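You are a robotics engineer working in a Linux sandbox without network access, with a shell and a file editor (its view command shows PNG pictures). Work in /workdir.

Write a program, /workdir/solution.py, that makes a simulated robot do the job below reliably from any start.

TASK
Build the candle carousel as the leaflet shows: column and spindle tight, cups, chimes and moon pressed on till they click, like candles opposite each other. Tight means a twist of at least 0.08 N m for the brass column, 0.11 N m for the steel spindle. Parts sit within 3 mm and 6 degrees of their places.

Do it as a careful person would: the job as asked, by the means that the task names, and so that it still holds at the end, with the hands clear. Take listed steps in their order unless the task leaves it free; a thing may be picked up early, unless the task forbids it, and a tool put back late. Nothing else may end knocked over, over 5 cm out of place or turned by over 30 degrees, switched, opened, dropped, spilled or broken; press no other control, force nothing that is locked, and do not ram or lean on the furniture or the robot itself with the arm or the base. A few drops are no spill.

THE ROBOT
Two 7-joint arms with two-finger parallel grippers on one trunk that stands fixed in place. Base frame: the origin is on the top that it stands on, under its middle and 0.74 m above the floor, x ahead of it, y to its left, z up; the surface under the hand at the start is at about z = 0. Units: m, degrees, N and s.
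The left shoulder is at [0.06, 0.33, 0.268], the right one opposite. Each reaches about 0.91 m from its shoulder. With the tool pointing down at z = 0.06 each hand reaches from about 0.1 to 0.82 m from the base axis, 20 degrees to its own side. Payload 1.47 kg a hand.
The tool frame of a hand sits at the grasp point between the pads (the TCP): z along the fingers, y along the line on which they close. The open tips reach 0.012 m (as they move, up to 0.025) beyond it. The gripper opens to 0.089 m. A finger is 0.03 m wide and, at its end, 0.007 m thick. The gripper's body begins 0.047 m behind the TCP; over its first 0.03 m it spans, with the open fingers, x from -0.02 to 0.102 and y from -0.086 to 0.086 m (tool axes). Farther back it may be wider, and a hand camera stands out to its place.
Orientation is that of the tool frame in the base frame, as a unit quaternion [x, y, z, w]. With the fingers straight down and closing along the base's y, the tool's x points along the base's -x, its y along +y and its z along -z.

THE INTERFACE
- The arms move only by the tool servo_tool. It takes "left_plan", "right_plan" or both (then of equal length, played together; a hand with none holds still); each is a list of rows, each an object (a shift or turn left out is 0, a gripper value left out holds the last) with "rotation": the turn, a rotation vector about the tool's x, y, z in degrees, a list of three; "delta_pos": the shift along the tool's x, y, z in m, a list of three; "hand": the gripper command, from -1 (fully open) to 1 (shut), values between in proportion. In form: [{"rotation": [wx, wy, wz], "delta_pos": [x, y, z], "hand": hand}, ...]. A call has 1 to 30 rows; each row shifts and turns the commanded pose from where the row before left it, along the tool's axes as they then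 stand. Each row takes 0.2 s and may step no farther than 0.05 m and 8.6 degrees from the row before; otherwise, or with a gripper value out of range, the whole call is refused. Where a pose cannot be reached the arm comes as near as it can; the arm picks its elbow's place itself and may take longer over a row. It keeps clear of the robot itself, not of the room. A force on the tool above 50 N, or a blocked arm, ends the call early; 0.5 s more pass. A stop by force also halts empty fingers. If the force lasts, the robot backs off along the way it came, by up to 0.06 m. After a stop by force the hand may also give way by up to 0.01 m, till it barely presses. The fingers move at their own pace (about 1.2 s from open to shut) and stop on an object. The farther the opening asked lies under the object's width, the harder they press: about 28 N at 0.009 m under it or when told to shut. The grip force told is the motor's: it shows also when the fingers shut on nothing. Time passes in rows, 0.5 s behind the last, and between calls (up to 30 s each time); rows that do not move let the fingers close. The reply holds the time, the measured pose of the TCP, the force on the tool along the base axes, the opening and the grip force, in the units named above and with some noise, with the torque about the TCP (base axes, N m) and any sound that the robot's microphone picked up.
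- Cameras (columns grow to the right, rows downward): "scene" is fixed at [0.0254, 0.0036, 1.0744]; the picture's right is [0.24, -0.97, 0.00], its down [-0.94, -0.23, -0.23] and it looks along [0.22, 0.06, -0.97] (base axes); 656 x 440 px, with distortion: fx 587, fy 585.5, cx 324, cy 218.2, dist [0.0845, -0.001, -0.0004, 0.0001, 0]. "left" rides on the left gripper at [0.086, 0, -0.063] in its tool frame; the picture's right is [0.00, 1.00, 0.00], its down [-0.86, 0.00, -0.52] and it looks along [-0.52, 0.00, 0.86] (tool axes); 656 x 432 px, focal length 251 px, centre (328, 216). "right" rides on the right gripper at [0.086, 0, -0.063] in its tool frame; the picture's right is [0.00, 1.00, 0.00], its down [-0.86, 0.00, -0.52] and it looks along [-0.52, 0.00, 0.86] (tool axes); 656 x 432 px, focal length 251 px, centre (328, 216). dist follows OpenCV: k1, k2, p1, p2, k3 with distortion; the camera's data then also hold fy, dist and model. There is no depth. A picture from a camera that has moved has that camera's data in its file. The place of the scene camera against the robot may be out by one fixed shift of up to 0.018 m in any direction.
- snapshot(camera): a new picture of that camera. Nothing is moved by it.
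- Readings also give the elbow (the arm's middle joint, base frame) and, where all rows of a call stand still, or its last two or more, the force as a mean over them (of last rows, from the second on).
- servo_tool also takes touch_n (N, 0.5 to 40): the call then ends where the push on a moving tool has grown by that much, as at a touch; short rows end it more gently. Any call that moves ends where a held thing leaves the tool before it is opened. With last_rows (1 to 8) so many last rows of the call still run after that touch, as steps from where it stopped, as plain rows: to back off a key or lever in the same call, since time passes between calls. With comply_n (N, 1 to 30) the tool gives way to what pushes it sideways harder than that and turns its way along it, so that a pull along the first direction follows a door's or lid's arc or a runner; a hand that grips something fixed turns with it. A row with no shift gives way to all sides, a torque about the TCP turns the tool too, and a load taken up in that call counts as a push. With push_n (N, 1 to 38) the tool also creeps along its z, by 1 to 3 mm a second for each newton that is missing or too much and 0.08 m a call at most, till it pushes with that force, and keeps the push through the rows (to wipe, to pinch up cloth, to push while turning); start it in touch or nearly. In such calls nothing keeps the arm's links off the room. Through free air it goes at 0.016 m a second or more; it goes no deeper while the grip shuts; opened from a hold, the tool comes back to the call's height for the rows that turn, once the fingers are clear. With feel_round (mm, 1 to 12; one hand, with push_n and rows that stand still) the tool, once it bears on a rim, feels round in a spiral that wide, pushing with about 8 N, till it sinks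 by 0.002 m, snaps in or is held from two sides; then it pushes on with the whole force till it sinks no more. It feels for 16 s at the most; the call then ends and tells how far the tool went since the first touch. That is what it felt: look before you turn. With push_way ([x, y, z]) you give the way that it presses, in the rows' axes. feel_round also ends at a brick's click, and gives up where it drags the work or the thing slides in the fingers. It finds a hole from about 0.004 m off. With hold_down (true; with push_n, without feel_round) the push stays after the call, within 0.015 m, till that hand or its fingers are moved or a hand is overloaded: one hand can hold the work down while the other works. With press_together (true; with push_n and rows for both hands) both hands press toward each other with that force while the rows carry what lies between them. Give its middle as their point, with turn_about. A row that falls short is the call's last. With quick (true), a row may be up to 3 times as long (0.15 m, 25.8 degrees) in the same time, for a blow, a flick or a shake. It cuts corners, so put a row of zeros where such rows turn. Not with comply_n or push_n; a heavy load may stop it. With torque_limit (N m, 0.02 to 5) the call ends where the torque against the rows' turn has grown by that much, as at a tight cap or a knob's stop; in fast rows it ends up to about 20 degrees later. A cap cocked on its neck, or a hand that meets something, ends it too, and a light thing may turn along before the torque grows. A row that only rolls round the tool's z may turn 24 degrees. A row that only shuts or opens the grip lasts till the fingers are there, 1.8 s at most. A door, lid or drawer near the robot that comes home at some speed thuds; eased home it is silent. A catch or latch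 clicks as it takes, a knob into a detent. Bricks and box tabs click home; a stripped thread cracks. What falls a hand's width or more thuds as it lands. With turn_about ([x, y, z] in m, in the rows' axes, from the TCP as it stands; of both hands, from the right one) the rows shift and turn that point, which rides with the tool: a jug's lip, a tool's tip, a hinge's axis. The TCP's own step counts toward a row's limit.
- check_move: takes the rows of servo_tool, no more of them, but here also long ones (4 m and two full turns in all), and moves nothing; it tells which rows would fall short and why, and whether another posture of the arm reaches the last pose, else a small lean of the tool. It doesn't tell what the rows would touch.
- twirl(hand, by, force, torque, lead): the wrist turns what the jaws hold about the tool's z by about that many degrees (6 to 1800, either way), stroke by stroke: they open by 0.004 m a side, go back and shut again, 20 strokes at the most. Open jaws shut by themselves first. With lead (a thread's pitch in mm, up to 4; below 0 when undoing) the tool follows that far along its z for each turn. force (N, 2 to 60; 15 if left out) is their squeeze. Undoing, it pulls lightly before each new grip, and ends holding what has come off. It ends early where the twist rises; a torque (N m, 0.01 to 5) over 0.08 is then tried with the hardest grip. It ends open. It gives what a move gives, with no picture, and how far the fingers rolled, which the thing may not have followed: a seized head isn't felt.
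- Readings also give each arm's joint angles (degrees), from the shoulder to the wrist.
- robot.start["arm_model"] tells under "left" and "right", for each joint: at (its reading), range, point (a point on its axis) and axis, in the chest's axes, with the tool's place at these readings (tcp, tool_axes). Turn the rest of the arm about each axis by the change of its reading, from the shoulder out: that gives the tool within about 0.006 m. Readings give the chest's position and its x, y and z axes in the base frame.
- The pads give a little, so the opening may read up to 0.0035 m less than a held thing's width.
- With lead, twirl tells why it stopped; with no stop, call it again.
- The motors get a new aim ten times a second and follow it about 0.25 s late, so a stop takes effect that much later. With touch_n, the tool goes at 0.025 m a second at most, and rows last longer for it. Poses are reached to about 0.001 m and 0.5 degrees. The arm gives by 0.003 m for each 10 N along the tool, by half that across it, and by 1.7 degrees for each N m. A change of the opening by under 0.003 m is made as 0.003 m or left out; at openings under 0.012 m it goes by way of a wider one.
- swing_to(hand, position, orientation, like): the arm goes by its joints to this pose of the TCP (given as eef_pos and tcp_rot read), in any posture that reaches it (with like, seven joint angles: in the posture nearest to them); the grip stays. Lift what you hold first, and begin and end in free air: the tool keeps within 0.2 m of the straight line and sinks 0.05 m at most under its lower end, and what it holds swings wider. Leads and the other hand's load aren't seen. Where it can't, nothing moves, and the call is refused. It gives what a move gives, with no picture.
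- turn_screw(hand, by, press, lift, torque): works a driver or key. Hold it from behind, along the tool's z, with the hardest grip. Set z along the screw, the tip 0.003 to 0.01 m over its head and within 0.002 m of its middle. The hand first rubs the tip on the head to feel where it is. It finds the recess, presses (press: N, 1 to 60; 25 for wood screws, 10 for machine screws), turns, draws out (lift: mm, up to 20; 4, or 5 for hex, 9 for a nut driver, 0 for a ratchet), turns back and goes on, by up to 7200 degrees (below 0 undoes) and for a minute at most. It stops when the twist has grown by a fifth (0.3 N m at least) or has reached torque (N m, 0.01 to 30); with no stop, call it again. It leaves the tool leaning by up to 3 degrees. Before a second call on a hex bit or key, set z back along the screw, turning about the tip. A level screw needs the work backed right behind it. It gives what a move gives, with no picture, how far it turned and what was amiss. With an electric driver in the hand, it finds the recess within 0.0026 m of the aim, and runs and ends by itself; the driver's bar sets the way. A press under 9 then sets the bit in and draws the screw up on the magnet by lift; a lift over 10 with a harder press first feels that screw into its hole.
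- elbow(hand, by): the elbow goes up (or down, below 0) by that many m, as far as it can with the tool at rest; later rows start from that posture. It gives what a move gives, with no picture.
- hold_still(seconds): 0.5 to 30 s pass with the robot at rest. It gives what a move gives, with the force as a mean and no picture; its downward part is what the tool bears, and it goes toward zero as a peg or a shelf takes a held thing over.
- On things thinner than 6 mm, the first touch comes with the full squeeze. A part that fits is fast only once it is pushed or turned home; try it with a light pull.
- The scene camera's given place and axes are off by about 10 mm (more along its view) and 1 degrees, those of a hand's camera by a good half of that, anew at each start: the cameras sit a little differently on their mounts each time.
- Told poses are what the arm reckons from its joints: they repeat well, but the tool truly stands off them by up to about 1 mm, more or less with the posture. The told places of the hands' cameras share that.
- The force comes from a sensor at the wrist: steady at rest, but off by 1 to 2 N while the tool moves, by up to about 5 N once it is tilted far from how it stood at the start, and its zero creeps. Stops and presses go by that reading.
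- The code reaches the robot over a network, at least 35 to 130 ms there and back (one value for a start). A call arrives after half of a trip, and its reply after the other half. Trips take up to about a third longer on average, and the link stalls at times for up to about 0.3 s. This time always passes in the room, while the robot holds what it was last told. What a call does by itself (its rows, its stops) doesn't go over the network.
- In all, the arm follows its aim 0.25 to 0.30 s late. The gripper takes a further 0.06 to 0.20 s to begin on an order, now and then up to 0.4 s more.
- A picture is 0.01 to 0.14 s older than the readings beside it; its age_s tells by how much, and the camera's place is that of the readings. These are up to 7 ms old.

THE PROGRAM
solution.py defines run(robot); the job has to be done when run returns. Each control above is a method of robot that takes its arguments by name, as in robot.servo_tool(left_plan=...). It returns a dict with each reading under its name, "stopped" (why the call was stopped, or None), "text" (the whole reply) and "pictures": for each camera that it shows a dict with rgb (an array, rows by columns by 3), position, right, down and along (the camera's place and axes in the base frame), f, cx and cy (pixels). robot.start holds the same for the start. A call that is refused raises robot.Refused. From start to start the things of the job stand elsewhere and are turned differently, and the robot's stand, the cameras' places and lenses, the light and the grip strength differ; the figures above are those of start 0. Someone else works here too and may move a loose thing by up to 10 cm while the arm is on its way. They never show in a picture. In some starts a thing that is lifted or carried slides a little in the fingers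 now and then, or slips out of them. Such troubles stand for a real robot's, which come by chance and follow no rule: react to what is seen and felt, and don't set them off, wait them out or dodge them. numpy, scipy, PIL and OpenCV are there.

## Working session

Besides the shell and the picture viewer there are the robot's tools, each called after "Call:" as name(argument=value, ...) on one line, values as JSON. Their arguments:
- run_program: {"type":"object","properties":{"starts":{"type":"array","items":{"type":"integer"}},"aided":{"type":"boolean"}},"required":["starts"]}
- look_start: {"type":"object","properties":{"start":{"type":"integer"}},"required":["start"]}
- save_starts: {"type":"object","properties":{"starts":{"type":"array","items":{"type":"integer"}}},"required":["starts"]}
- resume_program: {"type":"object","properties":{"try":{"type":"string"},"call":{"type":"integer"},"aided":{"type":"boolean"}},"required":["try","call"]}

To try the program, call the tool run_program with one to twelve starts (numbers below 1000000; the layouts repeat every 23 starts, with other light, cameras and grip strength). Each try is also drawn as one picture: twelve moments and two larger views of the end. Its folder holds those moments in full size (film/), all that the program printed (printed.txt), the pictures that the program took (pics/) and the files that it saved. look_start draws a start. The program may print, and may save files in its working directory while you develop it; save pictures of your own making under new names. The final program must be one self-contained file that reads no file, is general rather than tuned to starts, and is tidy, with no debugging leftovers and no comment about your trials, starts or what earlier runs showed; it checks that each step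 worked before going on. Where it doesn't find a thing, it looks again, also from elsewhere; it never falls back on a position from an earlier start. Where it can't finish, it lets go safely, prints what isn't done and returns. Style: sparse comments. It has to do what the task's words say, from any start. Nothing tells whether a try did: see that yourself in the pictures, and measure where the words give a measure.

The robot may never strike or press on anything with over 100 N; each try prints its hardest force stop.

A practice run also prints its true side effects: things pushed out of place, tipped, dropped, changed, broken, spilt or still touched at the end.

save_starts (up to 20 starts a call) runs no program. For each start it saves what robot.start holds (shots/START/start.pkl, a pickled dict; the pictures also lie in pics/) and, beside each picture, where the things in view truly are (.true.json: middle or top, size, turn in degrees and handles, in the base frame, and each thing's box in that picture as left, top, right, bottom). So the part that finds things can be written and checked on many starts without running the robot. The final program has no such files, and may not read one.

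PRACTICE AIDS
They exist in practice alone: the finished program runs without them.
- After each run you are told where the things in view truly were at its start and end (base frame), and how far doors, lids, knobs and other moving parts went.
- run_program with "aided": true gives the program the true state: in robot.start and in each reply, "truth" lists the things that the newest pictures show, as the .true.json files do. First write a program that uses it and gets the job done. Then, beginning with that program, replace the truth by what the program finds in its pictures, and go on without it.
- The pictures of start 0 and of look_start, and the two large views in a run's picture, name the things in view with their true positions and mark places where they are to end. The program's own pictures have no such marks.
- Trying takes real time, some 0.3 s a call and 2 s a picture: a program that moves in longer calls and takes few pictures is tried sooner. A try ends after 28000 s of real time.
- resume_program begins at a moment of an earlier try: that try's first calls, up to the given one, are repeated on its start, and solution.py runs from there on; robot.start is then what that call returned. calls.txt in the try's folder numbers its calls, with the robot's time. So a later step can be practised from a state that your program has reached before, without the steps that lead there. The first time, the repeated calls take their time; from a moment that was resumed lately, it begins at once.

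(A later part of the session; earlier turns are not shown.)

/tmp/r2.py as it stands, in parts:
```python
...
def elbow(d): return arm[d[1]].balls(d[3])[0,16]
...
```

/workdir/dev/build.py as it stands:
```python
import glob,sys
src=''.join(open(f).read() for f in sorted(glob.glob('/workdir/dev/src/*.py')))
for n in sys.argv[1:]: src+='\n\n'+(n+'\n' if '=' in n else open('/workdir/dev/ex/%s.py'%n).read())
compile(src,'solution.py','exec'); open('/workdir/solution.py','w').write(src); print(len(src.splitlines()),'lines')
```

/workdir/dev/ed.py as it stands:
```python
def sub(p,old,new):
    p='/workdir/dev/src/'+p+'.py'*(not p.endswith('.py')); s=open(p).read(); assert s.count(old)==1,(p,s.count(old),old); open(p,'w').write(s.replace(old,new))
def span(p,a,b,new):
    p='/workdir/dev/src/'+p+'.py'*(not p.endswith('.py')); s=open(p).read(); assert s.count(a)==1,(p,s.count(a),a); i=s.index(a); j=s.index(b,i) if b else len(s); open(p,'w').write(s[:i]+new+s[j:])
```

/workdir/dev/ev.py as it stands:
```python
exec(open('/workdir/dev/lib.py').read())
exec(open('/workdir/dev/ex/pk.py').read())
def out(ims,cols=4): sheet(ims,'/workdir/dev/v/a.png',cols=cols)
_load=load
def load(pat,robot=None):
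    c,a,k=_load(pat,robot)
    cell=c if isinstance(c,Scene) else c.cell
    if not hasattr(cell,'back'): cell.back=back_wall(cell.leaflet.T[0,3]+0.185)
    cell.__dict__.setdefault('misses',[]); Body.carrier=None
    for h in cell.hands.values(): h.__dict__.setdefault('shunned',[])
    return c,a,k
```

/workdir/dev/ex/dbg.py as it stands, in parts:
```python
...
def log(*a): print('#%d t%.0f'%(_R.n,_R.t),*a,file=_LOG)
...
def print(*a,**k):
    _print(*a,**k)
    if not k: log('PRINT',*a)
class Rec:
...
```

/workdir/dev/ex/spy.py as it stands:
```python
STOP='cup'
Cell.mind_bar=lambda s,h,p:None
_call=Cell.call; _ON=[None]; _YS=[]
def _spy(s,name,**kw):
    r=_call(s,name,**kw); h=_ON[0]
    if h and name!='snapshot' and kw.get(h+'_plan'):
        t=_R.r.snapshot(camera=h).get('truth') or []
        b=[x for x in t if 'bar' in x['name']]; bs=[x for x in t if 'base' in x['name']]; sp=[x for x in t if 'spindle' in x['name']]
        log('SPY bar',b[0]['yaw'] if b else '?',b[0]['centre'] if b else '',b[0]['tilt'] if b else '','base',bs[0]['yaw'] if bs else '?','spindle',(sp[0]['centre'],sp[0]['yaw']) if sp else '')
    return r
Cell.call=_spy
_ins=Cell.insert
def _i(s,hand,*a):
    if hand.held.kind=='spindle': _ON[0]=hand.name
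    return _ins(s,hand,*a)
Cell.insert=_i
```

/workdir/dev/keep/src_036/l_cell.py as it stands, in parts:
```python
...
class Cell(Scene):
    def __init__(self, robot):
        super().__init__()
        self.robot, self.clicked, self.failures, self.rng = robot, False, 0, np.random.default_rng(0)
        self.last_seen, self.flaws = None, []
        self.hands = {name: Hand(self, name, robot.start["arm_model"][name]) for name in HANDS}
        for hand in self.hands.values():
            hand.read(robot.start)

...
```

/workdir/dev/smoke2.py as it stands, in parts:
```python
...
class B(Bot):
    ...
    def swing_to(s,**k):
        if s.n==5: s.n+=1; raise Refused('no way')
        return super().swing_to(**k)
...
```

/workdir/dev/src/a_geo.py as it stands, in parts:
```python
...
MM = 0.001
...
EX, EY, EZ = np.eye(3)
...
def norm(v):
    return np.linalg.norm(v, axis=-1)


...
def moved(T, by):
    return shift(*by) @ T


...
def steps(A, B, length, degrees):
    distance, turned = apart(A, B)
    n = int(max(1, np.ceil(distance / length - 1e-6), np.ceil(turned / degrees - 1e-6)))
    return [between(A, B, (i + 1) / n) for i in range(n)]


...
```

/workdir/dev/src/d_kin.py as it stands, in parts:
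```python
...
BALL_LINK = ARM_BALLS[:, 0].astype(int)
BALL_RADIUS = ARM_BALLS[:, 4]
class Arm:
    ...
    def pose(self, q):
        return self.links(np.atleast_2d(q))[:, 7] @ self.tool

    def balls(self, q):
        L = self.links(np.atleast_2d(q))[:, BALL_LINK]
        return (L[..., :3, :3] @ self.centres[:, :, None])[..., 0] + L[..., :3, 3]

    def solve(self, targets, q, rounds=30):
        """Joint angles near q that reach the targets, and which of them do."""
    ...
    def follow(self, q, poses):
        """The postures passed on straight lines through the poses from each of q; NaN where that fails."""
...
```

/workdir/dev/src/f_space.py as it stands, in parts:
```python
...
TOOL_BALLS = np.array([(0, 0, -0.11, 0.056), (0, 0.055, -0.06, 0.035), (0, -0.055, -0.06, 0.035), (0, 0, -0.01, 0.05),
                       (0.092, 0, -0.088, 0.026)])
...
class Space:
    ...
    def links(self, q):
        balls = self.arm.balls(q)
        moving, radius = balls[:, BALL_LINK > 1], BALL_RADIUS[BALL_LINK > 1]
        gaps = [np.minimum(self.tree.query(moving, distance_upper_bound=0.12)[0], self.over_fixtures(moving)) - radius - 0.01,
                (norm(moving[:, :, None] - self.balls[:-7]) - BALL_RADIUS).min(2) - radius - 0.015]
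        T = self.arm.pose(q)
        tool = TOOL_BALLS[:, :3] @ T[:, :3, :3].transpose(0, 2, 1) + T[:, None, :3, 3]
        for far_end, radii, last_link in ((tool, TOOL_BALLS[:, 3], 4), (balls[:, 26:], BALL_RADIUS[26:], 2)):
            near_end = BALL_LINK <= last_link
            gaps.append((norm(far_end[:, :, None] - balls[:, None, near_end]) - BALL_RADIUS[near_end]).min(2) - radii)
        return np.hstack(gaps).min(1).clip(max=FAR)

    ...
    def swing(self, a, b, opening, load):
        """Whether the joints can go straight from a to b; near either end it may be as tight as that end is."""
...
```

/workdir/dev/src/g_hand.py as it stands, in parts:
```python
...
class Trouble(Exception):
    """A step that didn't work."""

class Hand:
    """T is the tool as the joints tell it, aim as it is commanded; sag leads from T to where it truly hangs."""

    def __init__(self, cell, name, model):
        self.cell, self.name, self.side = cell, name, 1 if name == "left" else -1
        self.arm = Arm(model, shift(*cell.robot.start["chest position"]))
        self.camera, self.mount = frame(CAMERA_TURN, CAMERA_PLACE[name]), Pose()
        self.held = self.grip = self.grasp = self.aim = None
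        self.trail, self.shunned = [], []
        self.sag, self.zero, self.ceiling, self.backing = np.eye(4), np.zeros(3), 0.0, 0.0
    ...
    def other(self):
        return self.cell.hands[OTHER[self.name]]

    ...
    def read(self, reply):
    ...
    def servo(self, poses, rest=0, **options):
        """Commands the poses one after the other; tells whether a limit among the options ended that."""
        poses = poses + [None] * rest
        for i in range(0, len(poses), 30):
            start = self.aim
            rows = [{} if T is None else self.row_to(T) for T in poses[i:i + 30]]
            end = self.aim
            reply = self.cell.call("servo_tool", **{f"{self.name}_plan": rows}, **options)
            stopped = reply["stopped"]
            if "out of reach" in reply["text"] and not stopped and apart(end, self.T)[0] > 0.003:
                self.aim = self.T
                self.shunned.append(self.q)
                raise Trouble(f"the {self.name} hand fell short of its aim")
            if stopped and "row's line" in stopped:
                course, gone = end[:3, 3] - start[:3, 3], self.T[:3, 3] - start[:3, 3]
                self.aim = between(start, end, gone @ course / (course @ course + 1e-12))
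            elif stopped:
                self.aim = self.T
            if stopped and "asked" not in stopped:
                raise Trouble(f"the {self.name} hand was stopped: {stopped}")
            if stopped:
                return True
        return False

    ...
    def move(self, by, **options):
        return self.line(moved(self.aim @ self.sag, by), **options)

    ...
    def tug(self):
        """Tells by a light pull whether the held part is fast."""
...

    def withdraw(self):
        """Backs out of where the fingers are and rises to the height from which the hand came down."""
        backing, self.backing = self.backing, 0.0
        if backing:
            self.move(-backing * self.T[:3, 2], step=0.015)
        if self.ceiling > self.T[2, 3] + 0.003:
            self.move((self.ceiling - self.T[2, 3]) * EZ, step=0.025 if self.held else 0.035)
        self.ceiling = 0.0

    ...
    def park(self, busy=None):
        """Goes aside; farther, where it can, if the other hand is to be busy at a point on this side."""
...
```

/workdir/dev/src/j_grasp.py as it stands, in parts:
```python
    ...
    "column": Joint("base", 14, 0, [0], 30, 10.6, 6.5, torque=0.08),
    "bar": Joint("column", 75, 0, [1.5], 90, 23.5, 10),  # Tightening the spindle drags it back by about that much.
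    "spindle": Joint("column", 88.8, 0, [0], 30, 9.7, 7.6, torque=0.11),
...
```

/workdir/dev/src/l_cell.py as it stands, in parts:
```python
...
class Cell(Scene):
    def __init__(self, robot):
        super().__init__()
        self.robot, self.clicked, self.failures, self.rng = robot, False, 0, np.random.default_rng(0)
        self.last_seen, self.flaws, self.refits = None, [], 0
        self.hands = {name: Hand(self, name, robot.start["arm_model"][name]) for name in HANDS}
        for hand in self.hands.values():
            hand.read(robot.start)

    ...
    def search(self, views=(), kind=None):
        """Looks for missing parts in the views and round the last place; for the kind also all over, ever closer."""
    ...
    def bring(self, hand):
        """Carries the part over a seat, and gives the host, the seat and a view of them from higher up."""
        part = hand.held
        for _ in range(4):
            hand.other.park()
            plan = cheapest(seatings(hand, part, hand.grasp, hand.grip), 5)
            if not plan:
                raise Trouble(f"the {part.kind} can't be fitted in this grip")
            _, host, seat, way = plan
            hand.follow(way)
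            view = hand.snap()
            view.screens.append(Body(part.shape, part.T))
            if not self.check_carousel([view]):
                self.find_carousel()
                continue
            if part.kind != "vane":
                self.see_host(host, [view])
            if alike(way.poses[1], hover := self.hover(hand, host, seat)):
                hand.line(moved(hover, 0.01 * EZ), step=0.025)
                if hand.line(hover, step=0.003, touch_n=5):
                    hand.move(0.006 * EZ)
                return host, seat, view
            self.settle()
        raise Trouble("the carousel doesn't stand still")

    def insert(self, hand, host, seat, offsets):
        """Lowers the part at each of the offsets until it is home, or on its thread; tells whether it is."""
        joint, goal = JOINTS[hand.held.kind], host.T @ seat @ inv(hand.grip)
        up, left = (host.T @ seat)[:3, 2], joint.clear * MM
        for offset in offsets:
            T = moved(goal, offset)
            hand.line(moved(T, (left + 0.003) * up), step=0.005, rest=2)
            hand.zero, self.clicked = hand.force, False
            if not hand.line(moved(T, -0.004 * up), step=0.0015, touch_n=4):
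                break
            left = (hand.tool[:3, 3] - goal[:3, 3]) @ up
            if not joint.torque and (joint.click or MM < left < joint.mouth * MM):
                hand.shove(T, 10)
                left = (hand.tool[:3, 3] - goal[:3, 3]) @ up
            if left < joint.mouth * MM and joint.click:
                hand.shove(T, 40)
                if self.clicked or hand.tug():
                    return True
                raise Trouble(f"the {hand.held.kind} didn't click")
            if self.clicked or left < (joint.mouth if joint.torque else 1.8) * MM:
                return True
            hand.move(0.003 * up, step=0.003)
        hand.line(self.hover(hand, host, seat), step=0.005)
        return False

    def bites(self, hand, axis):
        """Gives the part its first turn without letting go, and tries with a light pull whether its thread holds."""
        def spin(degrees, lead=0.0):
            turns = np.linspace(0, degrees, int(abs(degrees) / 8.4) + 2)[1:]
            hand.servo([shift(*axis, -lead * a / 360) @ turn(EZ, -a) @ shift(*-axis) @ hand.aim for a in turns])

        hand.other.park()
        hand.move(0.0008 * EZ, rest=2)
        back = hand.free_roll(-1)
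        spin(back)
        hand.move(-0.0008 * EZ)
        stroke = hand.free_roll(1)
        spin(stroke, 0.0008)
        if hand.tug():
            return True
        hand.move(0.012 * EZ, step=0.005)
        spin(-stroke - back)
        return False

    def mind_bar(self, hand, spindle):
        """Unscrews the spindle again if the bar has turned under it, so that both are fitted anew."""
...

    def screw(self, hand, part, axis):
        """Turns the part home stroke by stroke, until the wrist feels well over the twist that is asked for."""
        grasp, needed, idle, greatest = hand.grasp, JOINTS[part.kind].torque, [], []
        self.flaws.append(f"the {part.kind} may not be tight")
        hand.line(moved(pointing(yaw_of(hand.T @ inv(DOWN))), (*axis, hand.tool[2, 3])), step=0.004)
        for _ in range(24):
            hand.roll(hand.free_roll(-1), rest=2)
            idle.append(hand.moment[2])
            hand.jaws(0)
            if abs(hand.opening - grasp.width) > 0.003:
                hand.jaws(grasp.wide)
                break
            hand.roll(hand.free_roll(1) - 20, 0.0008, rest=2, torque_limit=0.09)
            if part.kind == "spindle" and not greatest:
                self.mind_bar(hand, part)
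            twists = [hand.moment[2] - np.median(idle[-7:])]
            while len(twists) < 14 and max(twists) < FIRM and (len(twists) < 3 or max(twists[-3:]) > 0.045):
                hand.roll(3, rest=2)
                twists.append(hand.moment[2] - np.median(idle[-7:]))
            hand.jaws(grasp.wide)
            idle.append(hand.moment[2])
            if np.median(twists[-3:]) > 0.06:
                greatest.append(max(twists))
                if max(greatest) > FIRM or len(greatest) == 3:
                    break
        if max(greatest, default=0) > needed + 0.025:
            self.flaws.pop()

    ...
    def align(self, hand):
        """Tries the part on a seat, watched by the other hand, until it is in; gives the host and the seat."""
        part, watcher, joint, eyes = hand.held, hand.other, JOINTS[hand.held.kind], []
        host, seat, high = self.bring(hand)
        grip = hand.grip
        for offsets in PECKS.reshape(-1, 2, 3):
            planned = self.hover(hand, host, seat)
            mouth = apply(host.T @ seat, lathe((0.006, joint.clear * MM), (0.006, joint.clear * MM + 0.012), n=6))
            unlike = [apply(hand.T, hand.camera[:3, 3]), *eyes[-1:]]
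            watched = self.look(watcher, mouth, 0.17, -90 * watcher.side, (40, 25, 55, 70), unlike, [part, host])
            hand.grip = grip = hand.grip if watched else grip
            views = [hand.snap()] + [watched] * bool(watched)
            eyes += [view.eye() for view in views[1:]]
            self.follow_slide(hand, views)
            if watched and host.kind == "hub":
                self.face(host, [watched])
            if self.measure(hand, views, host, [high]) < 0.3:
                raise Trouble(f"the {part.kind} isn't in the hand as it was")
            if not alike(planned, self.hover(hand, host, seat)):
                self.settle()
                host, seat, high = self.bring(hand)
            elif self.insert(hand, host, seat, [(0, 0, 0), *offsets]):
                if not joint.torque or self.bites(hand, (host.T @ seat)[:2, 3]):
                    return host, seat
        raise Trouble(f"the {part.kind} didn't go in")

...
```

```bash
cd /workdir && cat > dev/t_body.py <<'EOF'
exec(open('/workdir/dev/ev.py').read())
import re
c,a,k=load('039_start71/ev/0166_pick.pkl')
rows={'l':[],'r':[]}
for f in set(glob.glob('runs/03[4-9]*/log.txt')+glob.glob('runs/04*/log.txt')):
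    for l in open(f):
        m=re.search(r'\. (servo|swing) (.) \[.*? o (\S+) q \[(.*?)\]',l)
        if m: rows[m[2]].append(([float(x) for x in m[4].split()],float(m[3]),"robot's body" in l,m[1]=='servo'))
rows['r']+= [([77,-33,-37,176,135,-29,-138],16.7,True,True),([-11,-20,71,163,141,-6,38],1.5,True,True),([29,-9,-11,158,170,-42,-15],22.6,True,True)]
for n,h in (('r',c.hands['right']),('l',c.hands['left'])):
    R=rows[n]; q=np.array([r[0] for r in R]); bad=np.array([r[2] for r in R]); sv=np.array([r[3] for r in R])
    _,i=np.unique(np.c_[q,bad],axis=0,return_index=True); q,bad,sv=q[i],bad[i],sv[i]
    B=h.arm.balls(q); T=h.arm.pose(q)
    tool=TOOL_BALLS[:,:3]@T[:,:3,:3].transpose(0,2,1)+T[:,None,:3,3]
    F={}
    for name,P,rad in (('tool',tool,TOOL_BALLS[:,3]),('l6',B[:,30:],BALL_RADIUS[30:]),('l5',B[:,24:30],BALL_RADIUS[24:30])):
        for lk in (0,1,2,3,4):
            if name=='l5' and lk>2 or name=='l6' and lk>3: continue
            sel=BALL_LINK==lk
            F[name+'-%d'%lk]=((norm(P[:,:,None]-B[:,None,sel])-BALL_RADIUS[sel]).min(2)-rad).min(1)*1000
    print(n,len(q),'bad',q[bad].astype(int).tolist())
    for key,v in F.items(): print(key,'bad',v[bad].round(),'good pct',np.percentile(v[~bad&sv],[0,0.1,1,5]).round())
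    fl=(q[:,5]<0)&sv; print('flipped servo',fl.sum(),'of',sv.sum())
EOF
python3 dev/t_body.py
```

```text
r 9327 bad [[-11, -20, 71, 163, 141, -6, 38], [-5, -9, 26, 165, -169, -24, -54], [-5, -8, 27, 165, -169, -24, -53], [29, -9, -11, 158, 170, -42, -15], [76, -27, -35, 164, 157, -41, -2], [77, -33, -37, 176, 135, -29, -138]]
tool-0 bad [99. 11.  7. 19. 16. 26.] good pct [10. 15. 30. 52.]
tool-1 bad [113.  32.  29.  10.  11.  30.] good pct [13. 19. 34. 60.]
tool-2 bad [108.  64.  63.  96. 109. 123.] good pct [ 19.  26.  56. 101.]
tool-3 bad [304. 256. 256. 221. 221. 246.] good pct [144. 183. 215. 258.]
tool-4 bad [214. 194. 194. 168. 169. 188.] good pct [120. 130. 153. 182.]
l6-0 bad [121.  52.  50.  88.  79.  41.] good pct [ 52.  60.  75. 118.]
l6-1 bad [49. 31. 30. 65. 48. 19.] good pct [28. 34. 47. 68.]
l6-2 bad [ 27.  26.  25. 102.  97.  77.] good pct [23. 29. 49. 91.]
l6-3 bad [188. 156. 156. 154. 147. 144.] good pct [136. 147. 154. 186.]
l5-0 bad [127. 162. 160. 198. 176.  95.] good pct [ 71.  83. 110. 138.]
l5-1 bad [ 53. 100.  99. 137. 103.  24.] good pct [ 3.  9. 36. 72.]
l5-2 bad [ 14.  72.  71. 106.  88.  51.] good pct [24. 26. 35. 58.]
flipped servo 273 of 5978
l 11202 bad []
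tool-0 bad [] good pct [ 23.  34.  58. 106.]
tool-1 bad [] good pct [16. 34. 53. 99.]
tool-2 bad [] good pct [ 17.  29.  60. 112.]
tool-3 bad [] good pct [148. 179. 224. 283.]
tool-4 bad [] good pct [ 39. 118. 157. 188.]
l6-0 bad [] good pct [ 61.  73. 119. 159.]
l6-1 bad [] good pct [29. 46. 57. 92.]
l6-2 bad [] good pct [ 22.  34.  48. 101.]
l6-3 bad [] good pct [141. 147. 163. 207.]
l5-0 bad [] good pct [ 65.  87. 120. 162.]
l5-1 bad [] good pct [ 5.  8. 39. 80.]
l5-2 bad [] good pct [ 7. 23. 33. 64.]
flipped servo 180 of 7878
```

```bash
cd /workdir && cat > dev/ex/stuck.py <<'EOF'
def run(robot):
    global _R
    _R=Rec(robot)
    c,a,k=load('039_start71/ev/0166_pick.pkl',_R)
    for h in c.hands.values(): h.aim=None; h.read(robot.start)
    h=c.hands['right']; print(h.q,h.T[:3,3]*1000)
    short=lambda r:[l[:200] for l in r['text'].split('\n') if l and not l.startswith(('left_','right_','time','chest'))]
    for by in ((0,0,.02),(.02,0,0),(.01,0,.02),(.005,0,.02),(0,.02,0),(-.02,0,0)):
        r=robot.check_move(right_plan=[{'delta_pos':(h.T[:3,:3].T@by).tolist()}]); print(by,list(r.keys())[:6],short(r))
    T=moved(h.T,0.06*EZ); (q,),ok=h.arm.solve(T,h.q[None]); print(q,ok)
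    try:
        r=robot.swing_to(hand='right',position=T[:3,3].tolist(),orientation=Rotation.from_matrix(T[:3,:3]).as_quat().tolist(),like=q.tolist()); print('swing',r['right_eef_pos'],short(r)); return
    except robot.Refused as e: print('swing refused',e)
    for by in (0.02,-0.02):
        try:
            r=robot.elbow(hand='right',by=by); print('elbow',by,r['right_joint angles'],short(r))
        except robot.Refused as e: print('elbow refused',e)
        r=robot.check_move(right_plan=[{'delta_pos':[0,0,-0.02]}]); print(short(r))
EOF
python3 dev/build.py pk dbg stuck
```

```text
2637 lines
```

Call:
resume_program(try="runs/039_start71", call=177, aided=true)

```text
start 71: the program ran to its end; ended at 313 s after 7 calls; force stops 0; side effects: none; picture: runs/041_start71/film.png
truly, at the start (base frame, m): carousel base middle [0.335, -0.08, 0.013], turned 13.0 degrees; purple spell candle middle [0.244, 0.282, 0.054], turned -87.0 degrees; white spell candle middle [0.314, 0.285, 0.054], turned -87.0 degrees; purple spell candle middle [0.384, 0.289, 0.054], turned -87.0 degrees; white spell candle middle [0.454, 0.292, 0.054], turned -87.0 degrees; bell bar middle [0.197, -0.24, 0.01], turned 64.0 degrees; rotor hub middle [0.402, -0.253, 0.035], turned 66.0 degrees; rotor vane middle [0.302, -0.423, 0.02], turned -90.0 degrees; rotor vane middle [0.36, -0.423, 0.02], turned -90.0 degrees; rotor vane middle [0.418, -0.423, 0.02], turned -90.0 degrees; rotor vane middle [0.476, -0.423, 0.02], turned -90.0 degrees; candle cup middle [0.248, 0.207, 0.032], turned -87.0 degrees; candle cup middle [0.318, 0.21, 0.032], turned -87.0 degrees; candle cup middle [0.388, 0.214, 0.032], turned -87.0 degrees; candle cup middle [0.458, 0.217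, 0.032], turned -87.0 degrees; brass column middle [0.427, 0.136, 0.058], turned -87.0 degrees
truly, at the end (base frame, m): carousel base middle [0.335, -0.08, 0.013], turned 13.0 degrees; purple spell candle middle [0.244, 0.282, 0.054], turned -87.0 degrees; white spell candle middle [0.314, 0.285, 0.054], turned -87.0 degrees; purple spell candle middle [0.384, 0.289, 0.054], turned -87.0 degrees; white spell candle middle [0.454, 0.292, 0.054], turned -87.0 degrees; bell bar middle [0.197, -0.24, 0.01], turned 64.0 degrees; rotor hub middle [0.402, -0.253, 0.035], turned 66.0 degrees; rotor vane middle [0.302, -0.423, 0.02], turned -90.0 degrees; rotor vane middle [0.36, -0.423, 0.02], turned -90.0 degrees; rotor vane middle [0.418, -0.423, 0.02], turned -90.0 degrees; rotor vane middle [0.476, -0.423, 0.02], turned -90.0 degrees; candle cup middle [0.248, 0.207, 0.032], turned -87.0 degrees; candle cup middle [0.318, 0.21, 0.032], turned -87.0 degrees; candle cup middle [0.388, 0.214, 0.032], turned -87.0 degrees; candle cup middle [0.458, 0.217, 0.032], turned -87.0 degrees; brass column middle [0.335, -0.08, 0.064], turned -89.0 degrees
[  -5.1   -8.9   26.5  164.6 -169.1  -24.2  -53.5] [ 186.1 -264.1   35.7]
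(0, 0, 0.02) ['stopped', 'text', 'right hand would fall short', 'truth', 'pictures'] ["right hand would fall short: row 1 (row 1: the arm would meet the robot's body; short by 0.02 m and 0.0 degrees; another posture of the arm reaches the last pose)"]
(0.02, 0, 0) ['stopped', 'text', 'every row is in reach', 'truth', 'pictures'] ['every row is in reach']
(0.01, 0, 0.02) ['stopped', 'text', 'every row is in reach', 'truth', 'pictures'] ['every row is in reach']
(0.005, 0, 0.02) ['stopped', 'text', 'every row is in reach', 'truth', 'pictures'] ['every row is in reach']
(0, 0.02, 0) ['stopped', 'text', 'right hand would fall short', 'truth', 'pictures'] ["right hand would fall short: row 1 (row 1: the arm would meet the robot's body; short by 0.02 m and 0.0 degrees; no clear posture reaches the last pose from here; it does with the tool turned by [-14."]
(-0.02, 0, 0) ['stopped', 'text', 'right hand would fall short', 'truth', 'pictures'] ["right hand would fall short: row 1 (row 1: the arm would meet the robot's body; short by 0.02 m and 0.0 degrees; no clear posture reaches the last pose from here; it does with the tool turned by [-27."]
[  -3.7  -23.3   22.2  162.7 -166.1  -40.4  -58.6] [ True]
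swing [0.1859, -0.264, 0.0955] []
```

```bash
cd /workdir && cat > dev/t_bite.py <<'EOF'
import re,glob,sys,numpy as np
for f in sorted(glob.glob('runs/03[1-9]*/log.txt')+glob.glob('runs/04*/log.txt')):
    L=open(f).read().split('\n'); out=[]
    for i,l in enumerate(L):
        m=re.search(r'> bites (\w+)',l)
        if not m: continue
        S=[];res=''
        for k in L[i+1:i+60]:
            if '< bites' in k: res=k.split('< bites')[1].strip()[:5]; break
            g=re.search(r'servo %s \[(.*?)\] F \[(.*?)\] Mz (\S+) o (\S+)( q \[(.*?)\])?'%m[1][0],k)
            if g: S.append((float(g[1].split()[2]),float(g[2].split()[2]),g[6].split()[-1] if g[6] else '?'))
        left=re.search(r'left \[(.*?)\]',L[i-1])
        if S: out.append('%s z%.0f left%s Fz%.1f q7 %s %s'%(m[1][0],S[0][0],left and left[1].split()[-1],S[0][1],S[0][2],res))
    print(f.split('/')[1],' | '.join(out))
EOF
python3 dev/t_bite.py
```

```text
031_start1 l z94 left4. Fz-3.0 q7 ? True | l z152 left6.6 Fz-1.9 q7 ? True
031_start20 l z94 left4. Fz-2.4 q7 ? True | l z152 left6.8 Fz-1.7 q7 ? True
031_start22 l z96 left4.2 Fz-3.3 q7 ? True | l z153 left6.4 Fz-2.4 q7 ? True
031_start25 l z94 left4.2 Fz-2.3 q7 ? True | l z152 left6.1 Fz-1.4 q7 ? True
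031_start29 l z94 left3.4 Fz-3.1 q7 ? True | l z152 left6.4 Fz-2.9 q7 ? True
031_start30 l z94 left4.2 Fz-3.0 q7 ? True | l z152 left6.4 Fz-2.2 q7 ? True
031_start31 l z95 left4.4 Fz-3.0 q7 ? True | l z153 left6.4 Fz-2.5 q7 ? True
031_start32 l z95 left3.9 Fz-2.6 q7 ? True | l z152 left6.4 Fz-2.0 q7 ? True
031_start33 l z95 left4. Fz-2.5 q7 ? True | l z153 left6.4 Fz-1.9 q7 ? True
031_start38 l z95 left3.6 Fz-1.8 q7 ? True | l z152 left6.4 Fz-2.6 q7 ? True
031_start39 l z95 left4. Fz-3.0 q7 ? True | r z153 left6.3 Fz-3.0 q7 ? True
031_start44 l z95 left4. Fz-3.1 q7 ? True | l z153 left6.5 Fz-2.8 q7 ? True
032_start23 l z94 left3.8 Fz-3.7 q7 ? True | l z153 left5.7 Fz-2.7 q7 ? True
032_start24 l z94 left4.2 Fz-2.7 q7 ? True | l z151 left6.1 Fz-2.2 q7 ? True
032_start26 l z93 left4. Fz-3.0 q7 ? True | l z151 left6.4 Fz-2.0 q7 ? True
032_start27 l z98 left3.8 Fz-2.9 q7 ? True | l z153 left6.7 Fz-1.8 q7 ? True
032_start28 l z94 left4.1 Fz-2.4 q7 ? True | l z152 left6.1 Fz-2.2 q7 ? True
032_start34 l z95 left4.3 Fz-2.7 q7 ? True | l z153 left6.4 Fz-2.5 q7 ? True
032_start35 l z95 left4. Fz-2.5 q7 ? True | l z152 left6.1 Fz-1.7 q7 ? True
032_start36 l z95 left3.9 Fz-2.8 q7 ? True | l z152 left6.2 Fz-1.8 q7 ? True
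032_start37 l z94 left3.7 Fz-1.9 q7 ? True | l z152 left6.3 Fz-1.9 q7 ? True
032_start40 l z95 left4. Fz-3.3 q7 ? True | l z153 left6.2 Fz-2.2 q7 ? True
032_start52 l z95 left4.2 Fz-2.9 q7 ? True | l z152 left6.5 Fz-2.0 q7 ? True
032_start54 l z94 left4.1 Fz-3.2 q7 ? True | l z152 left6. Fz-2.4 q7 ? True
034_start45 l z94 left4. Fz-2.9 q7 ? True | l z152 left6.3 Fz-2.3 q7 ? True
034_start47 l z94 left4.2 Fz-1.5 q7 ? True | l z153 left6.4 Fz-2.2 q7 ? True
034_start48 l z95 left4.3 Fz-2.5 q7 ? True | l z152 left6.7 Fz-1.6 q7 ? True
034_start51 l z94 left4.2 Fz-2.9 q7 ? True | l z153 left6.3 Fz-2.4 q7 ? True
035_start56 l z94 left4. Fz-3.1 q7 -15 True | l z152 left6.5 Fz-2.4 q7 -48 True
035_start57 l z95 left4.1 Fz-1.6 q7 70 True | l z151 left6.7 Fz-2.2 q7 -66 True
035_start58 l z94 left3.9 Fz-2.9 q7 -90 True | l z152 left6.3 Fz-2.1 q7 -123 True
035_start59 l z94 left3.4 Fz-2.3 q7 -36 True | l z152 left6.5 Fz-1.3 q7 94 True
035_start60 l z95 left3.6 Fz-2.6 q7 -11 True | l z152 left6.3 Fz-2.0 q7 34 True
035_start61 l z94 left4.1 Fz-3.1 q7 -74 True | l z152 left6.5 Fz-2.5 q7 -89 True
035_start62 l z94 left4.2 Fz-3.3 q7 72 True | r z152 left5.8 Fz-2.8 q7 -142 True
035_start66 l z94 left4.2 Fz-2.2 q7 -85 True | l z152 left6.4 Fz-2.3 q7 -62 True
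035_start70 l z96 left4. Fz-3.1 q7 125 True | l z152 left6.4 Fz-2.4 q7 -79 True
035_start74 l z95 left4.1 Fz-3.0 q7 -68 True | l z152 left6.2 Fz-2.4 q7 -116 True
035_start89 l z94 left3.6 Fz-3.3 q7 -39 True | l z152 left6.3 Fz-2.3 q7 -62 True
035_start97 l z94 left4.6 Fz-3.0 q7 -22 True | r z152 left6.2 Fz-2.5 q7 60 True
036_start105 l z95 left4.1 Fz-2.3 q7 -72 True | l z152 left5.8 Fz-2.2 q7 -10 True
036_start112 l z95 left4.2 Fz-3.0 q7 -100 True | l z153 left6.8 Fz-2.7 q7 -77 True
036_start120 l z95 left4.1 Fz-2.7 q7 -21 True | l z156 left7.4 Fz-0.6 q7 20 False | l z153 left5.5 Fz-1.9 q7 21 True
036_start63 l z95 left3.8 Fz-2.5 q7 -63 True | l z152 left6.1 Fz-2.0 q7 -78 True
036_start64 l z95 left4.3 Fz-2.8 q7 114 True | l z153 left5.9 Fz-2.3 q7 -80 True
036_start65 l z96 left4.4 Fz-2.7 q7 -100 True | l z154 left6.5 Fz-2.2 q7 -85 True
036_start67 l z95 left3.9 Fz-2.5 q7 -83 True | l z152 left6.4 Fz-1.9 q7 -99 True
036_start68 l z95 left4.3 Fz-3.1 q7 75 True | l z151 left6.2 Fz-2.5 q7 -75 True
036_start69 l z95 left4.3 Fz-3.5 q7 127 True | l z153 left6.2 Fz-3.1 q7 -112 True
036_start71 l z94 left4. Fz-2.7 q7 59 True | l z152 left6.4 Fz-2.4 q7 -80 True
036_start72 l z95 left4.3 Fz-3.0 q7 42 True | l z152 left6.3 Fz-2.0 q7 -65 True
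036_start82 l z95 left4. Fz-2.9 q7 -72 True | l z153 left6.8 Fz-1.9 q7 -116 True
037_start120 l z154 leftNone Fz-17.3 q7 22 False
038_start143 l z93 left3. Fz-2.0 q7 54 True | l z152 left5.7 Fz-2.0 q7 -98 True | l z151 left5.7 Fz-2.6 q7 40 True | l z151 left6.7 Fz-1.8 q7 25 True
038_start73 l z96 left4. Fz-3.2 q7 137 True | l z152 left6. Fz-2.3 q7 -85 True | l z152 left6.2 Fz-2.3 q7 -54 True | l z154 left6.7 Fz-2.3 q7 -40 True
038_start75 l z94 left4.2 Fz-3.0 q7 -66 True | l z152 left6.7 Fz-2.0 q7 -66 True | l z152 left6.1 Fz-2.6 q7 85 True | l z153 left6.8 Fz-2.6 q7 -19 True
038_start76 l z96 left3.9 Fz-3.3 q7 -23 True | l z153 left6.3 Fz-2.6 q7 -102 True | l z154 left6.6 Fz-2.8 q7 -64 True | l z155 left6.7 Fz-3.4 q7 -51 True
039_start71 l z94 left4.4 Fz-2.9 q7 91 True
039_start73 l z96 left4. Fz-2.8 q7 -24 True | l z152 left6.5 Fz-2.3 q7 -86 True
040_start64 l z95 left3.8 Fz-3.0 q7 -35 True | l z153 left6.6 Fz-2.0 q7 -67 True
040_start82 l z95 left4.3 Fz-2.7 q7 -86 True | l z153 left6.2 Fz-2.3 q7 -48 True
041_start71 
```

```bash
cd /workdir && grep -A600 "fetch spindle" runs/036_start120/log.txt | grep -A72 "> insert" | cut -c1-175 | grep -v "snap\|^#[0-9]* t[0-9]* > " | head -64
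```

```text
#332 t589   . servo l [352.1 -59.5 159.9] F [ 0.4 -0.4 -0.5] Mz 0.02 o 16.0 q [ 56   8  -3 119   0  53  20]
#333 t591   . servo l [352.4 -59.5 155.3] F [0.2 0.  0.5] Mz 0.02 o 16.0 q [ 56   8  -2 119   0  53  20] !! stopped in row 6 (left hand): TOUCH; 
#334 t592   . servo l [352.3 -59.2 158.4] F [ 0.2 -0.3 -0.7] Mz 0.02 o 16.0 q [ 56   8  -2 119   0  53  20]
#335 t593   . servo l [352.4 -59.3 158.8] F [ 0.3 -0.3 -0.5] Mz 0.02 o 16.0 q [ 56   8  -2 119   0  53  20]
#336 t594   . servo l [352.3 -59.3 154.8] F [ 0.  -0.1 -0.4] Mz 0.02 o 16.0 q [ 56   8  -2 120   0  53  20] !! stopped in row 4 (left hand): TOUCH; 
#336 t594 < insert True left [ 0.4 -0.2  7.4] 
#337 t595   . servo r [ 350.3 -174.5  203.1] F [ 0.3 -1.4  0.2] Mz 0.05 o 26.0 q [ -7 -15  -6 156  67  81  38]
#338 t598   . swing r [ 299.9 -319.8  299.8] F [ 0.2 -1.4  1. ] Mz -0.02 o 26.0 q [ -5 -49   5 144   4  85 148] off 1
#339 t600   . servo l [352.3 -59.4 156.5] F [ 0.2 -0.6 -0.6] Mz 0.01 o 16.0 q [ 56   8  -2 119   0  53  20]
#340 t604   . servo l [350.7 -56.5 155.7] F [ 0.3 -0.6 -0.4] Mz 0.02 o 16.0 q [ 61   8  -8 120   2  53 149]
#341 t604   . servo l [350.6 -56.5 155.5] F [ 0.2 -0.5 -0.5] Mz 0.01 o 16.0 q [ 61   8  -8 120   2  53 149]
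#342 t611   . servo l [349.5 -59.  155.7] F [-0.3  0.4  0.9] Mz 0.02 o 16.0 q [ 48   7   6 121  -1  52 -98]
#343 t613   . servo l [349.3 -57.8 155.7] F [-1.2  1.   1.4] Mz 0.02 o 16.0 q [  43    8   10  120   -1   52 -148]
#344 t614   . servo l [349.2 -57.7 155.7] F [-0.2 -0.   0.5] Mz 0.02 o 16.0 q [  43    8   10  121   -1   52 -148]
#345 t616   . servo l [349.4 -57.5 157.1] F [ 0.4 -0.5 -0.4] Mz 0.01 o 16.0 q [  43    7   10  120   -1   52 -148]
#346 t617   . servo l [349.5 -57.7 157.9] F [ 0.4 -0.5 -0.5] Mz 0.01 o 16.0 q [  43    7   10  120   -1   52 -148]
#347 t618   . servo l [349.4 -57.4 158.7] F [ 0.4 -0.5 -0.5] Mz 0.01 o 16.0 q [  43    7   10  120   -1   52 -148]
#348 t619   . servo l [349.2 -57.6 160.1] F [ 0.3 -0.5 -0.5] Mz 0.02 o 16.0 q [  43    7   10  120   -1   53 -148]
#349 t620   . servo l [349.7 -57.5 172.1] F [ 0.3 -0.3 -0.5] Mz 0.01 o 16.0 q [  43    6   10  119   -1   54 -148]
#350 t625   . servo l [352.5 -58.8 172.1] F [ 0.5 -0.3 -0.2] Mz 0.02 o 16.0 q [ 49   7   4 118  -1  55  21]
#350 t625 < bites False 
#350 t625 travel right False cpu 0.6
#351 t628   . swing r [ 274.2 -316.2  323.6] F [ 0.3 -1.5  1.1] Mz -0.01 o 26.0 q [ -7 -54   6 142   5  91 147] off 2
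#352 t633   . swing r [ 135.3 -127.8  343. ] F [ 0.1 -3.3  0.3] Mz 0.44 o 26.0 q [124 -50  12 158 -51 109 -62] off 3
#353 t634   . swing r [236.1 -77.8 203.9] F [-0.5 -3.4  0.3] Mz 0.44 o 26.0 q [114 -36 -15 172 -80  83 -43] off 5
#354 t635   . servo r [236.9 -79.1 186.9] F [-0.1 -3.4  0.4] Mz 0.45 o 26.0 q [114 -32 -15 172 -82  81 -39]
#356 t635 < follow_slide 2 views slid [-0.5 1.5 -1.4 | -0.0 0.3 -0.1] cpu 2.2
#356 t635 < measure 0.64 slid [-0.3 2.0 -1.8 | 1.5 0.2 -0.1] host [350.6 -57.9 13.9] y11.6 t0.0 0.80 
#357 t639   . servo l [351.2 -58.8 161. ] F [ 0.4 -0.6 -0.4] Mz 0.02 o 16.0 q [ 49   6   4 121  -1  51  21]
#358 t641   . servo l [351.8 -58.3 153.2] F [0.4 0.3 0.6] Mz 0.03 o 16.0 q [ 49   7   4 122  -1  50  21] !! stopped in row 7 (left hand): TOUCH; 
#358 t641 < insert True left [0.8 0.2 5.5] 
#359 t642   . servo r [236.8 -79.  203.3] F [ 0.  -3.6  0.1] Mz 0.47 o 26.0 q [113 -36 -14 172 -81  83 -43]
#360 t644   . swing r [ 135.8 -127.5  343.1] F [ 0.2 -3.2  0.2] Mz 0.43 o 26.0 q [124 -51  12 158 -51 109 -62] off 3
#361 t649   . swing r [ 273.8 -316.4  323.4] F [ 0.4 -1.2  0.8] Mz -0.01 o 26.0 q [ -8 -54   6 142   5  91 147] off 2
#362 t650   . swing r [ 300.2 -319.8  300. ] F [ 0.  -1.2  0.8] Mz 0.00 o 26.0 q [ -5 -48   5 144   4  85 148] off 1
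#363 t651   . servo l [351.7 -58.2 153.2] F [ 0.9 -0.6 -1.9] Mz 0.02 o 16.0 q [ 49   7   4 122  -1  50  21]
#364 t655   . servo l [350.9 -57.  153.6] F [-0.2 -0.1 -3.2] Mz 0.01 o 16.0 q [ 55   8  -2 119  -1  53 150]
#365 t656   . servo l [350.9 -57.  153.6] F [-0.2  0.4 -0.6] Mz 0.03 o 16.0 q [ 55   8  -2 119  -1  53 150]
#366 t662   . servo l [350.1 -58.1 152.9] F [0.1 0.1 0.4] Mz 0.01 o 16.0 q [  36    8   18  120   -2   52 -100]
#367 t664   . servo l [350.2 -57.6 152.9] F [-0.1 -0.1  0.7] Mz 0.03 o 16.0 q [  37    9   17  119   -2   54 -149]
#368 t665   . servo l [350.2 -57.5 152.9] F [ 0.7 -1.  -2. ] Mz 0.00 o 16.0 q [  37    9   17  119   -2   53 -149]
#369 t667   . servo l [350.1 -57.4 152.9] F [ 1.  -1.4 -5. ] Mz 0.01 o 16.0 q [  37    9   17  119   -2   53 -149]
#370 t668   . servo l [350.2 -57.5 152.9] F [ 0.3 -0.4 -3.2] Mz 0.01 o 16.0 q [  37    9   17  119   -2   53 -149]
#370 t668 < bites True 
#371 t669   . servo l [350.  -57.4 154.1] F [ 0.3 -0.6 -0.6] Mz 0.01 o 24.9 q [  37    9   17  119   -2   54 -149]
#372 t670   . servo l [350.5 -57.3 154.7] F [ 0.6 -0.5  0.1] Mz 0.00 o 24.9 q [  37    8   17  121   -3   52 -148]
#373 t673   . servo l [350.9 -57.5 153.8] F [ 0.4 -0.5  0.4] Mz 0.01 o 24.9 q [ 52   8   2 121   0  52 148]
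#374 t674   . servo l [350.9 -57.5 153.8] F [ 0.5 -0.5  0.5] Mz 0.02 o 16.0 q [ 52   8   2 121   0  52 148]
#375 t679   . servo l [350.6 -57.8 153.1] F [ 0.5 -1.   0.5] Mz 0.01 o 16.0 q [  37    8   17  120   -3   52 -128]
#376 t680   . servo l [350.6 -57.8 153.1] F [ 0.4 -0.8  0.4] Mz 0.04 o 16.0 q [  37    8   17  120   -3   52 -131]
#377 t681   . servo l [350.6 -57.8 153.1] F [ 0.6 -0.7  0.4] Mz 0.02 o 16.0 q [  36    8   17  120   -3   52 -134]
#378 t682   . servo l [350.8 -58.  153.5] F [ 0.3 -0.5 -0.4] Mz 0.02 o 25.5 q [  36    8   17  120   -3   52 -134]
#379 t686   . servo l [350.6 -57.6 153.6] F [ 0.3 -0.6  0.4] Mz 0.02 o 25.5 q [ 51   8   2 121   0  52 148]
#380 t687   . servo l [350.8 -57.6 153.6] F [ 0.9 -0.6  0.3] Mz 0.01 o 16.0 q [ 51   8   2 121   0  52 148]
#381 t691   . servo l [350.7 -57.8 152.9] F [ 0.2 -0.3  0.5] Mz 0.00 o 16.0 q [  36    8   18  120   -3   52 -128]
#382 t692   . servo l [350.7 -57.8 152.9] F [ 0.2 -0.6  0.3] Mz 0.03 o 16.0 q [  36    8   18  120   -3   52 -131]
#383 t694   . servo l [350.7 -57.8 152.9] F [ 0.3 -0.7  0.5] Mz 0.02 o 16.0 q [  36    8   18  120   -3   52 -134]
#384 t695   . servo l [350.7 -57.8 152.8] F [ 0.4 -0.7  0.5] Mz 0.02 o 25.5 q [  36    8   18  120   -3   52 -134]
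#385 t698   . servo l [350.9 -57.6 152.8] F [ 0.4 -0.6  0.3] Mz 0.01 o 25.5 q [ 50   8   3 121   0  52 148]
#386 t700   . servo l [350.9 -57.6 152.8] F [ 0.3 -0.8  0.4] Mz 0.00 o 15.7 q [ 50   8   3 121   0  52 148]
#387 t704   . servo l [350.8 -57.8 152. ] F [ 0.1 -0.5  0.7] Mz 0.01 o 15.7 q [  36    8   18  121   -3   52 -128]
#388 t705   . servo l [350.8 -57.8 152. ] F [ 0.1 -0.8  0.5] Mz 0.03 o 15.7 q [  35    8   18  121   -3   52 -130]
#389 t706   . servo l [350.7 -57.8 152. ] F [ 0.1 -0.7  0.5] Mz 0.02 o 15.7 q [  35    8   19  121   -3   52 -134]
#390 t707   . servo l [350.8 -57.8 153. ] F [ 0.3 -0.8  0.1] Mz 0.02 o 26.0 q [  35    8   19  120   -3   52 -134]
```

```bash
cd /workdir && cp -r dev/src dev/keep/src_038 && cat > /tmp/e.py <<'EOF'
exec(open('/workdir/dev/ed.py').read())
span('l_cell','    def bites(self, hand, axis):','    def screw(self','')
sub('l_cell','''        self.last_seen, self.flaws, self.refits = None, [], 0
''','''        self.last_seen, self.flaws = None, []
''')
sub('l_cell','''            if part.kind == "spindle" and not greatest:
                self.mind_bar(hand, part)
''','')
sub('l_cell','''                if not joint.torque or self.bites(hand, (host.T @ seat)[:2, 3]):
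                    return host, seat
''','''                return host, seat
''')
sub('l_cell','''            if self.clicked or left < (joint.mouth if joint.torque else 1.8) * MM:
                return True
''','''            if self.clicked or (left < joint.mouth * MM and hand.tug() if joint.torque else left < 1.8 * MM):
                return True
''')
sub('l_cell','''        self.flaws.append(f"the {part.kind} may not be tight")
''','''        self.flaws.append(f"the {part.kind} may not be tight")
        hand.other.park()
''')
sub('j_grasp','''[1.5], 90, 23.5, 10),  # Tightening the spindle drags it back by about that much.''','''[0], 90, 23.5, 10),''')
sub('g_hand','''class Hand:
''','''class Shortfall(Trouble):
    """Rows that the arm couldn't follow."""


class Hand:
''')
sub('g_hand','raise Trouble(f"the {self.name} hand fell short of its aim")','raise Shortfall(f"the {self.name} hand fell short of its aim")')
sub('g_hand','''    def withdraw(self):''','''    def retreat(self, by, step):
        """Close by the robot's body, where rows may be refused every way, short swings take over."""
        goal = moved(self.aim, by)
        try:
            self.move(by, step=step)
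        except Shortfall:
            for T in steps(self.T, goal, 0.03, 8):
                (q,), (reached,) = self.arm.solve(T, self.q[None])
                if not (reached and self.swing(q)):
                    self.ceiling = 0.0
                    raise

    def withdraw(self):''')
sub('g_hand','self.move(-backing * self.T[:3, 2], step=0.015)','self.retreat(-backing * self.T[:3, 2], 0.015)')
sub('g_hand','self.move((self.ceiling - self.T[2, 3]) * EZ, step=0.025 if self.held else 0.035)','self.retreat((self.ceiling - self.T[2, 3]) * EZ, 0.025 if self.held else 0.035)')
sub('f_space','''        for far_end, radii, last_link in ((tool, TOOL_BALLS[:, 3], 4), (balls[:, 26:], BALL_RADIUS[26:], 2)):
''','''        for far_end, radii, last_link in ((tool, TOOL_BALLS[:, 3] + 0.015, 4), (balls[:, 26:], BALL_RADIUS[26:] + 0.011, 2)):
''')
EOF
python3 /tmp/e.py; cat dev/ed.py; grep -n "def insert" -A28 dev/src/l_cell.py; sed -i "s/^traced(Cell,'bites'.*$/traced(Hand,'tug',lambda r,s:r)/" dev/ex/dbg.py; sed -i '/mind_bar/d' dev/ex/spy.py; grep -n "def steps" -A8 dev/src/a_geo.py
```

```text
def sub(p,old,new):
    p='/workdir/dev/src/'+p+'.py'*(not p.endswith('.py')); s=open(p).read(); assert s.count(old)==1,(p,s.count(old),old); open(p,'w').write(s.replace(old,new))
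def span(p,a,b,new):
    p='/workdir/dev/src/'+p+'.py'*(not p.endswith('.py')); s=open(p).read(); assert s.count(a)==1,(p,s.count(a),a); i=s.index(a); j=s.index(b,i) if b else len(s); open(p,'w').write(s[:i]+new+s[j:])
430:    def insert(self, hand, host, seat, offsets):
431-        """Lowers the part at each of the offsets until it is home, or on its thread; tells whether it is."""
432-        joint, goal = JOINTS[hand.held.kind], host.T @ seat @ inv(hand.grip)
433-        up, left = (host.T @ seat)[:3, 2], joint.clear * MM
434-        for offset in offsets:
435-            T = moved(goal, offset)
436-            hand.line(moved(T, (left + 0.003) * up), step=0.005, rest=2)
437-            hand.zero, self.clicked = hand.force, False
438-            if not hand.line(moved(T, -0.004 * up), step=0.0015, touch_n=4):
439-                break
440-            left = (hand.tool[:3, 3] - goal[:3, 3]) @ up
441-            if not joint.torque and (joint.click or MM < left < joint.mouth * MM):
442-                hand.shove(T, 10)
443-                left = (hand.tool[:3, 3] - goal[:3, 3]) @ up
444-            if left < joint.mouth * MM and joint.click:
445-                hand.shove(T, 40)
446-                if self.clicked or hand.tug():
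447-                    return True
448-                raise Trouble(f"the {hand.held.kind} didn't click")
449-            if self.clicked or (left < joint.mouth * MM and hand.tug() if joint.torque else left < 1.8 * MM):
450-                return True
451-            hand.move(0.003 * up, step=0.003)
452-        hand.line(self.hover(hand, host, seat), step=0.005)
453-        return False
454-
455-    def screw(self, hand, part, axis):
456-        """Turns the part home stroke by stroke, until the wrist feels well over the twist that is asked for."""
457-        grasp, needed, idle, greatest = hand.grasp, JOINTS[part.kind].torque, [], []
458-        self.flaws.append(f"the {part.kind} may not be tight")
101:def steps(A, B, length, degrees):
102-    distance, turned = apart(A, B)
103-    n = int(max(1, np.ceil(distance / length - 1e-6), np.ceil(turned / degrees - 1e-6)))
104-    return [between(A, B, (i + 1) / n) for i in range(n)]
105-
106-
107-def alike(A, B):
108-    distance, turned = apart(A, B)
109-    return distance < 0.007 and turned < 9
```

```bash
cd /workdir && cat dev/mock.sh; sed -i "s/^STOP='cup'/STOP='chime'/" dev/ex/spy.py; python3 dev/build.py pk dbg spy && cp solution.py /tmp/s.py && echo ok
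```

```text
export OMP_NUM_THREADS=1; cd /workdir; (timeout 540 python3 -u dev/mock.py "${1:-[0,1,2,3,4,6,7]}" > /tmp/a.txt 2>&1 & timeout 540 python3 -u dev/mock.py "${2:-[10,13,14,16,17,19,20,22]}" > /tmp/b.txt 2>&1; wait); cat /tmp/a.txt /tmp/b.txt | grep -v '^GAVE' | uniq -c | sed -e 's/chi\/r chi\/r cup\/l cup\/l cup\/l cup\/l pur\/l pur\/l whi\/l whi\/l/../; s/survey\[9, 8\] col\/l roll... //; s/spi\/l roll... //' | cut -c1-260
2612 lines
ok
```

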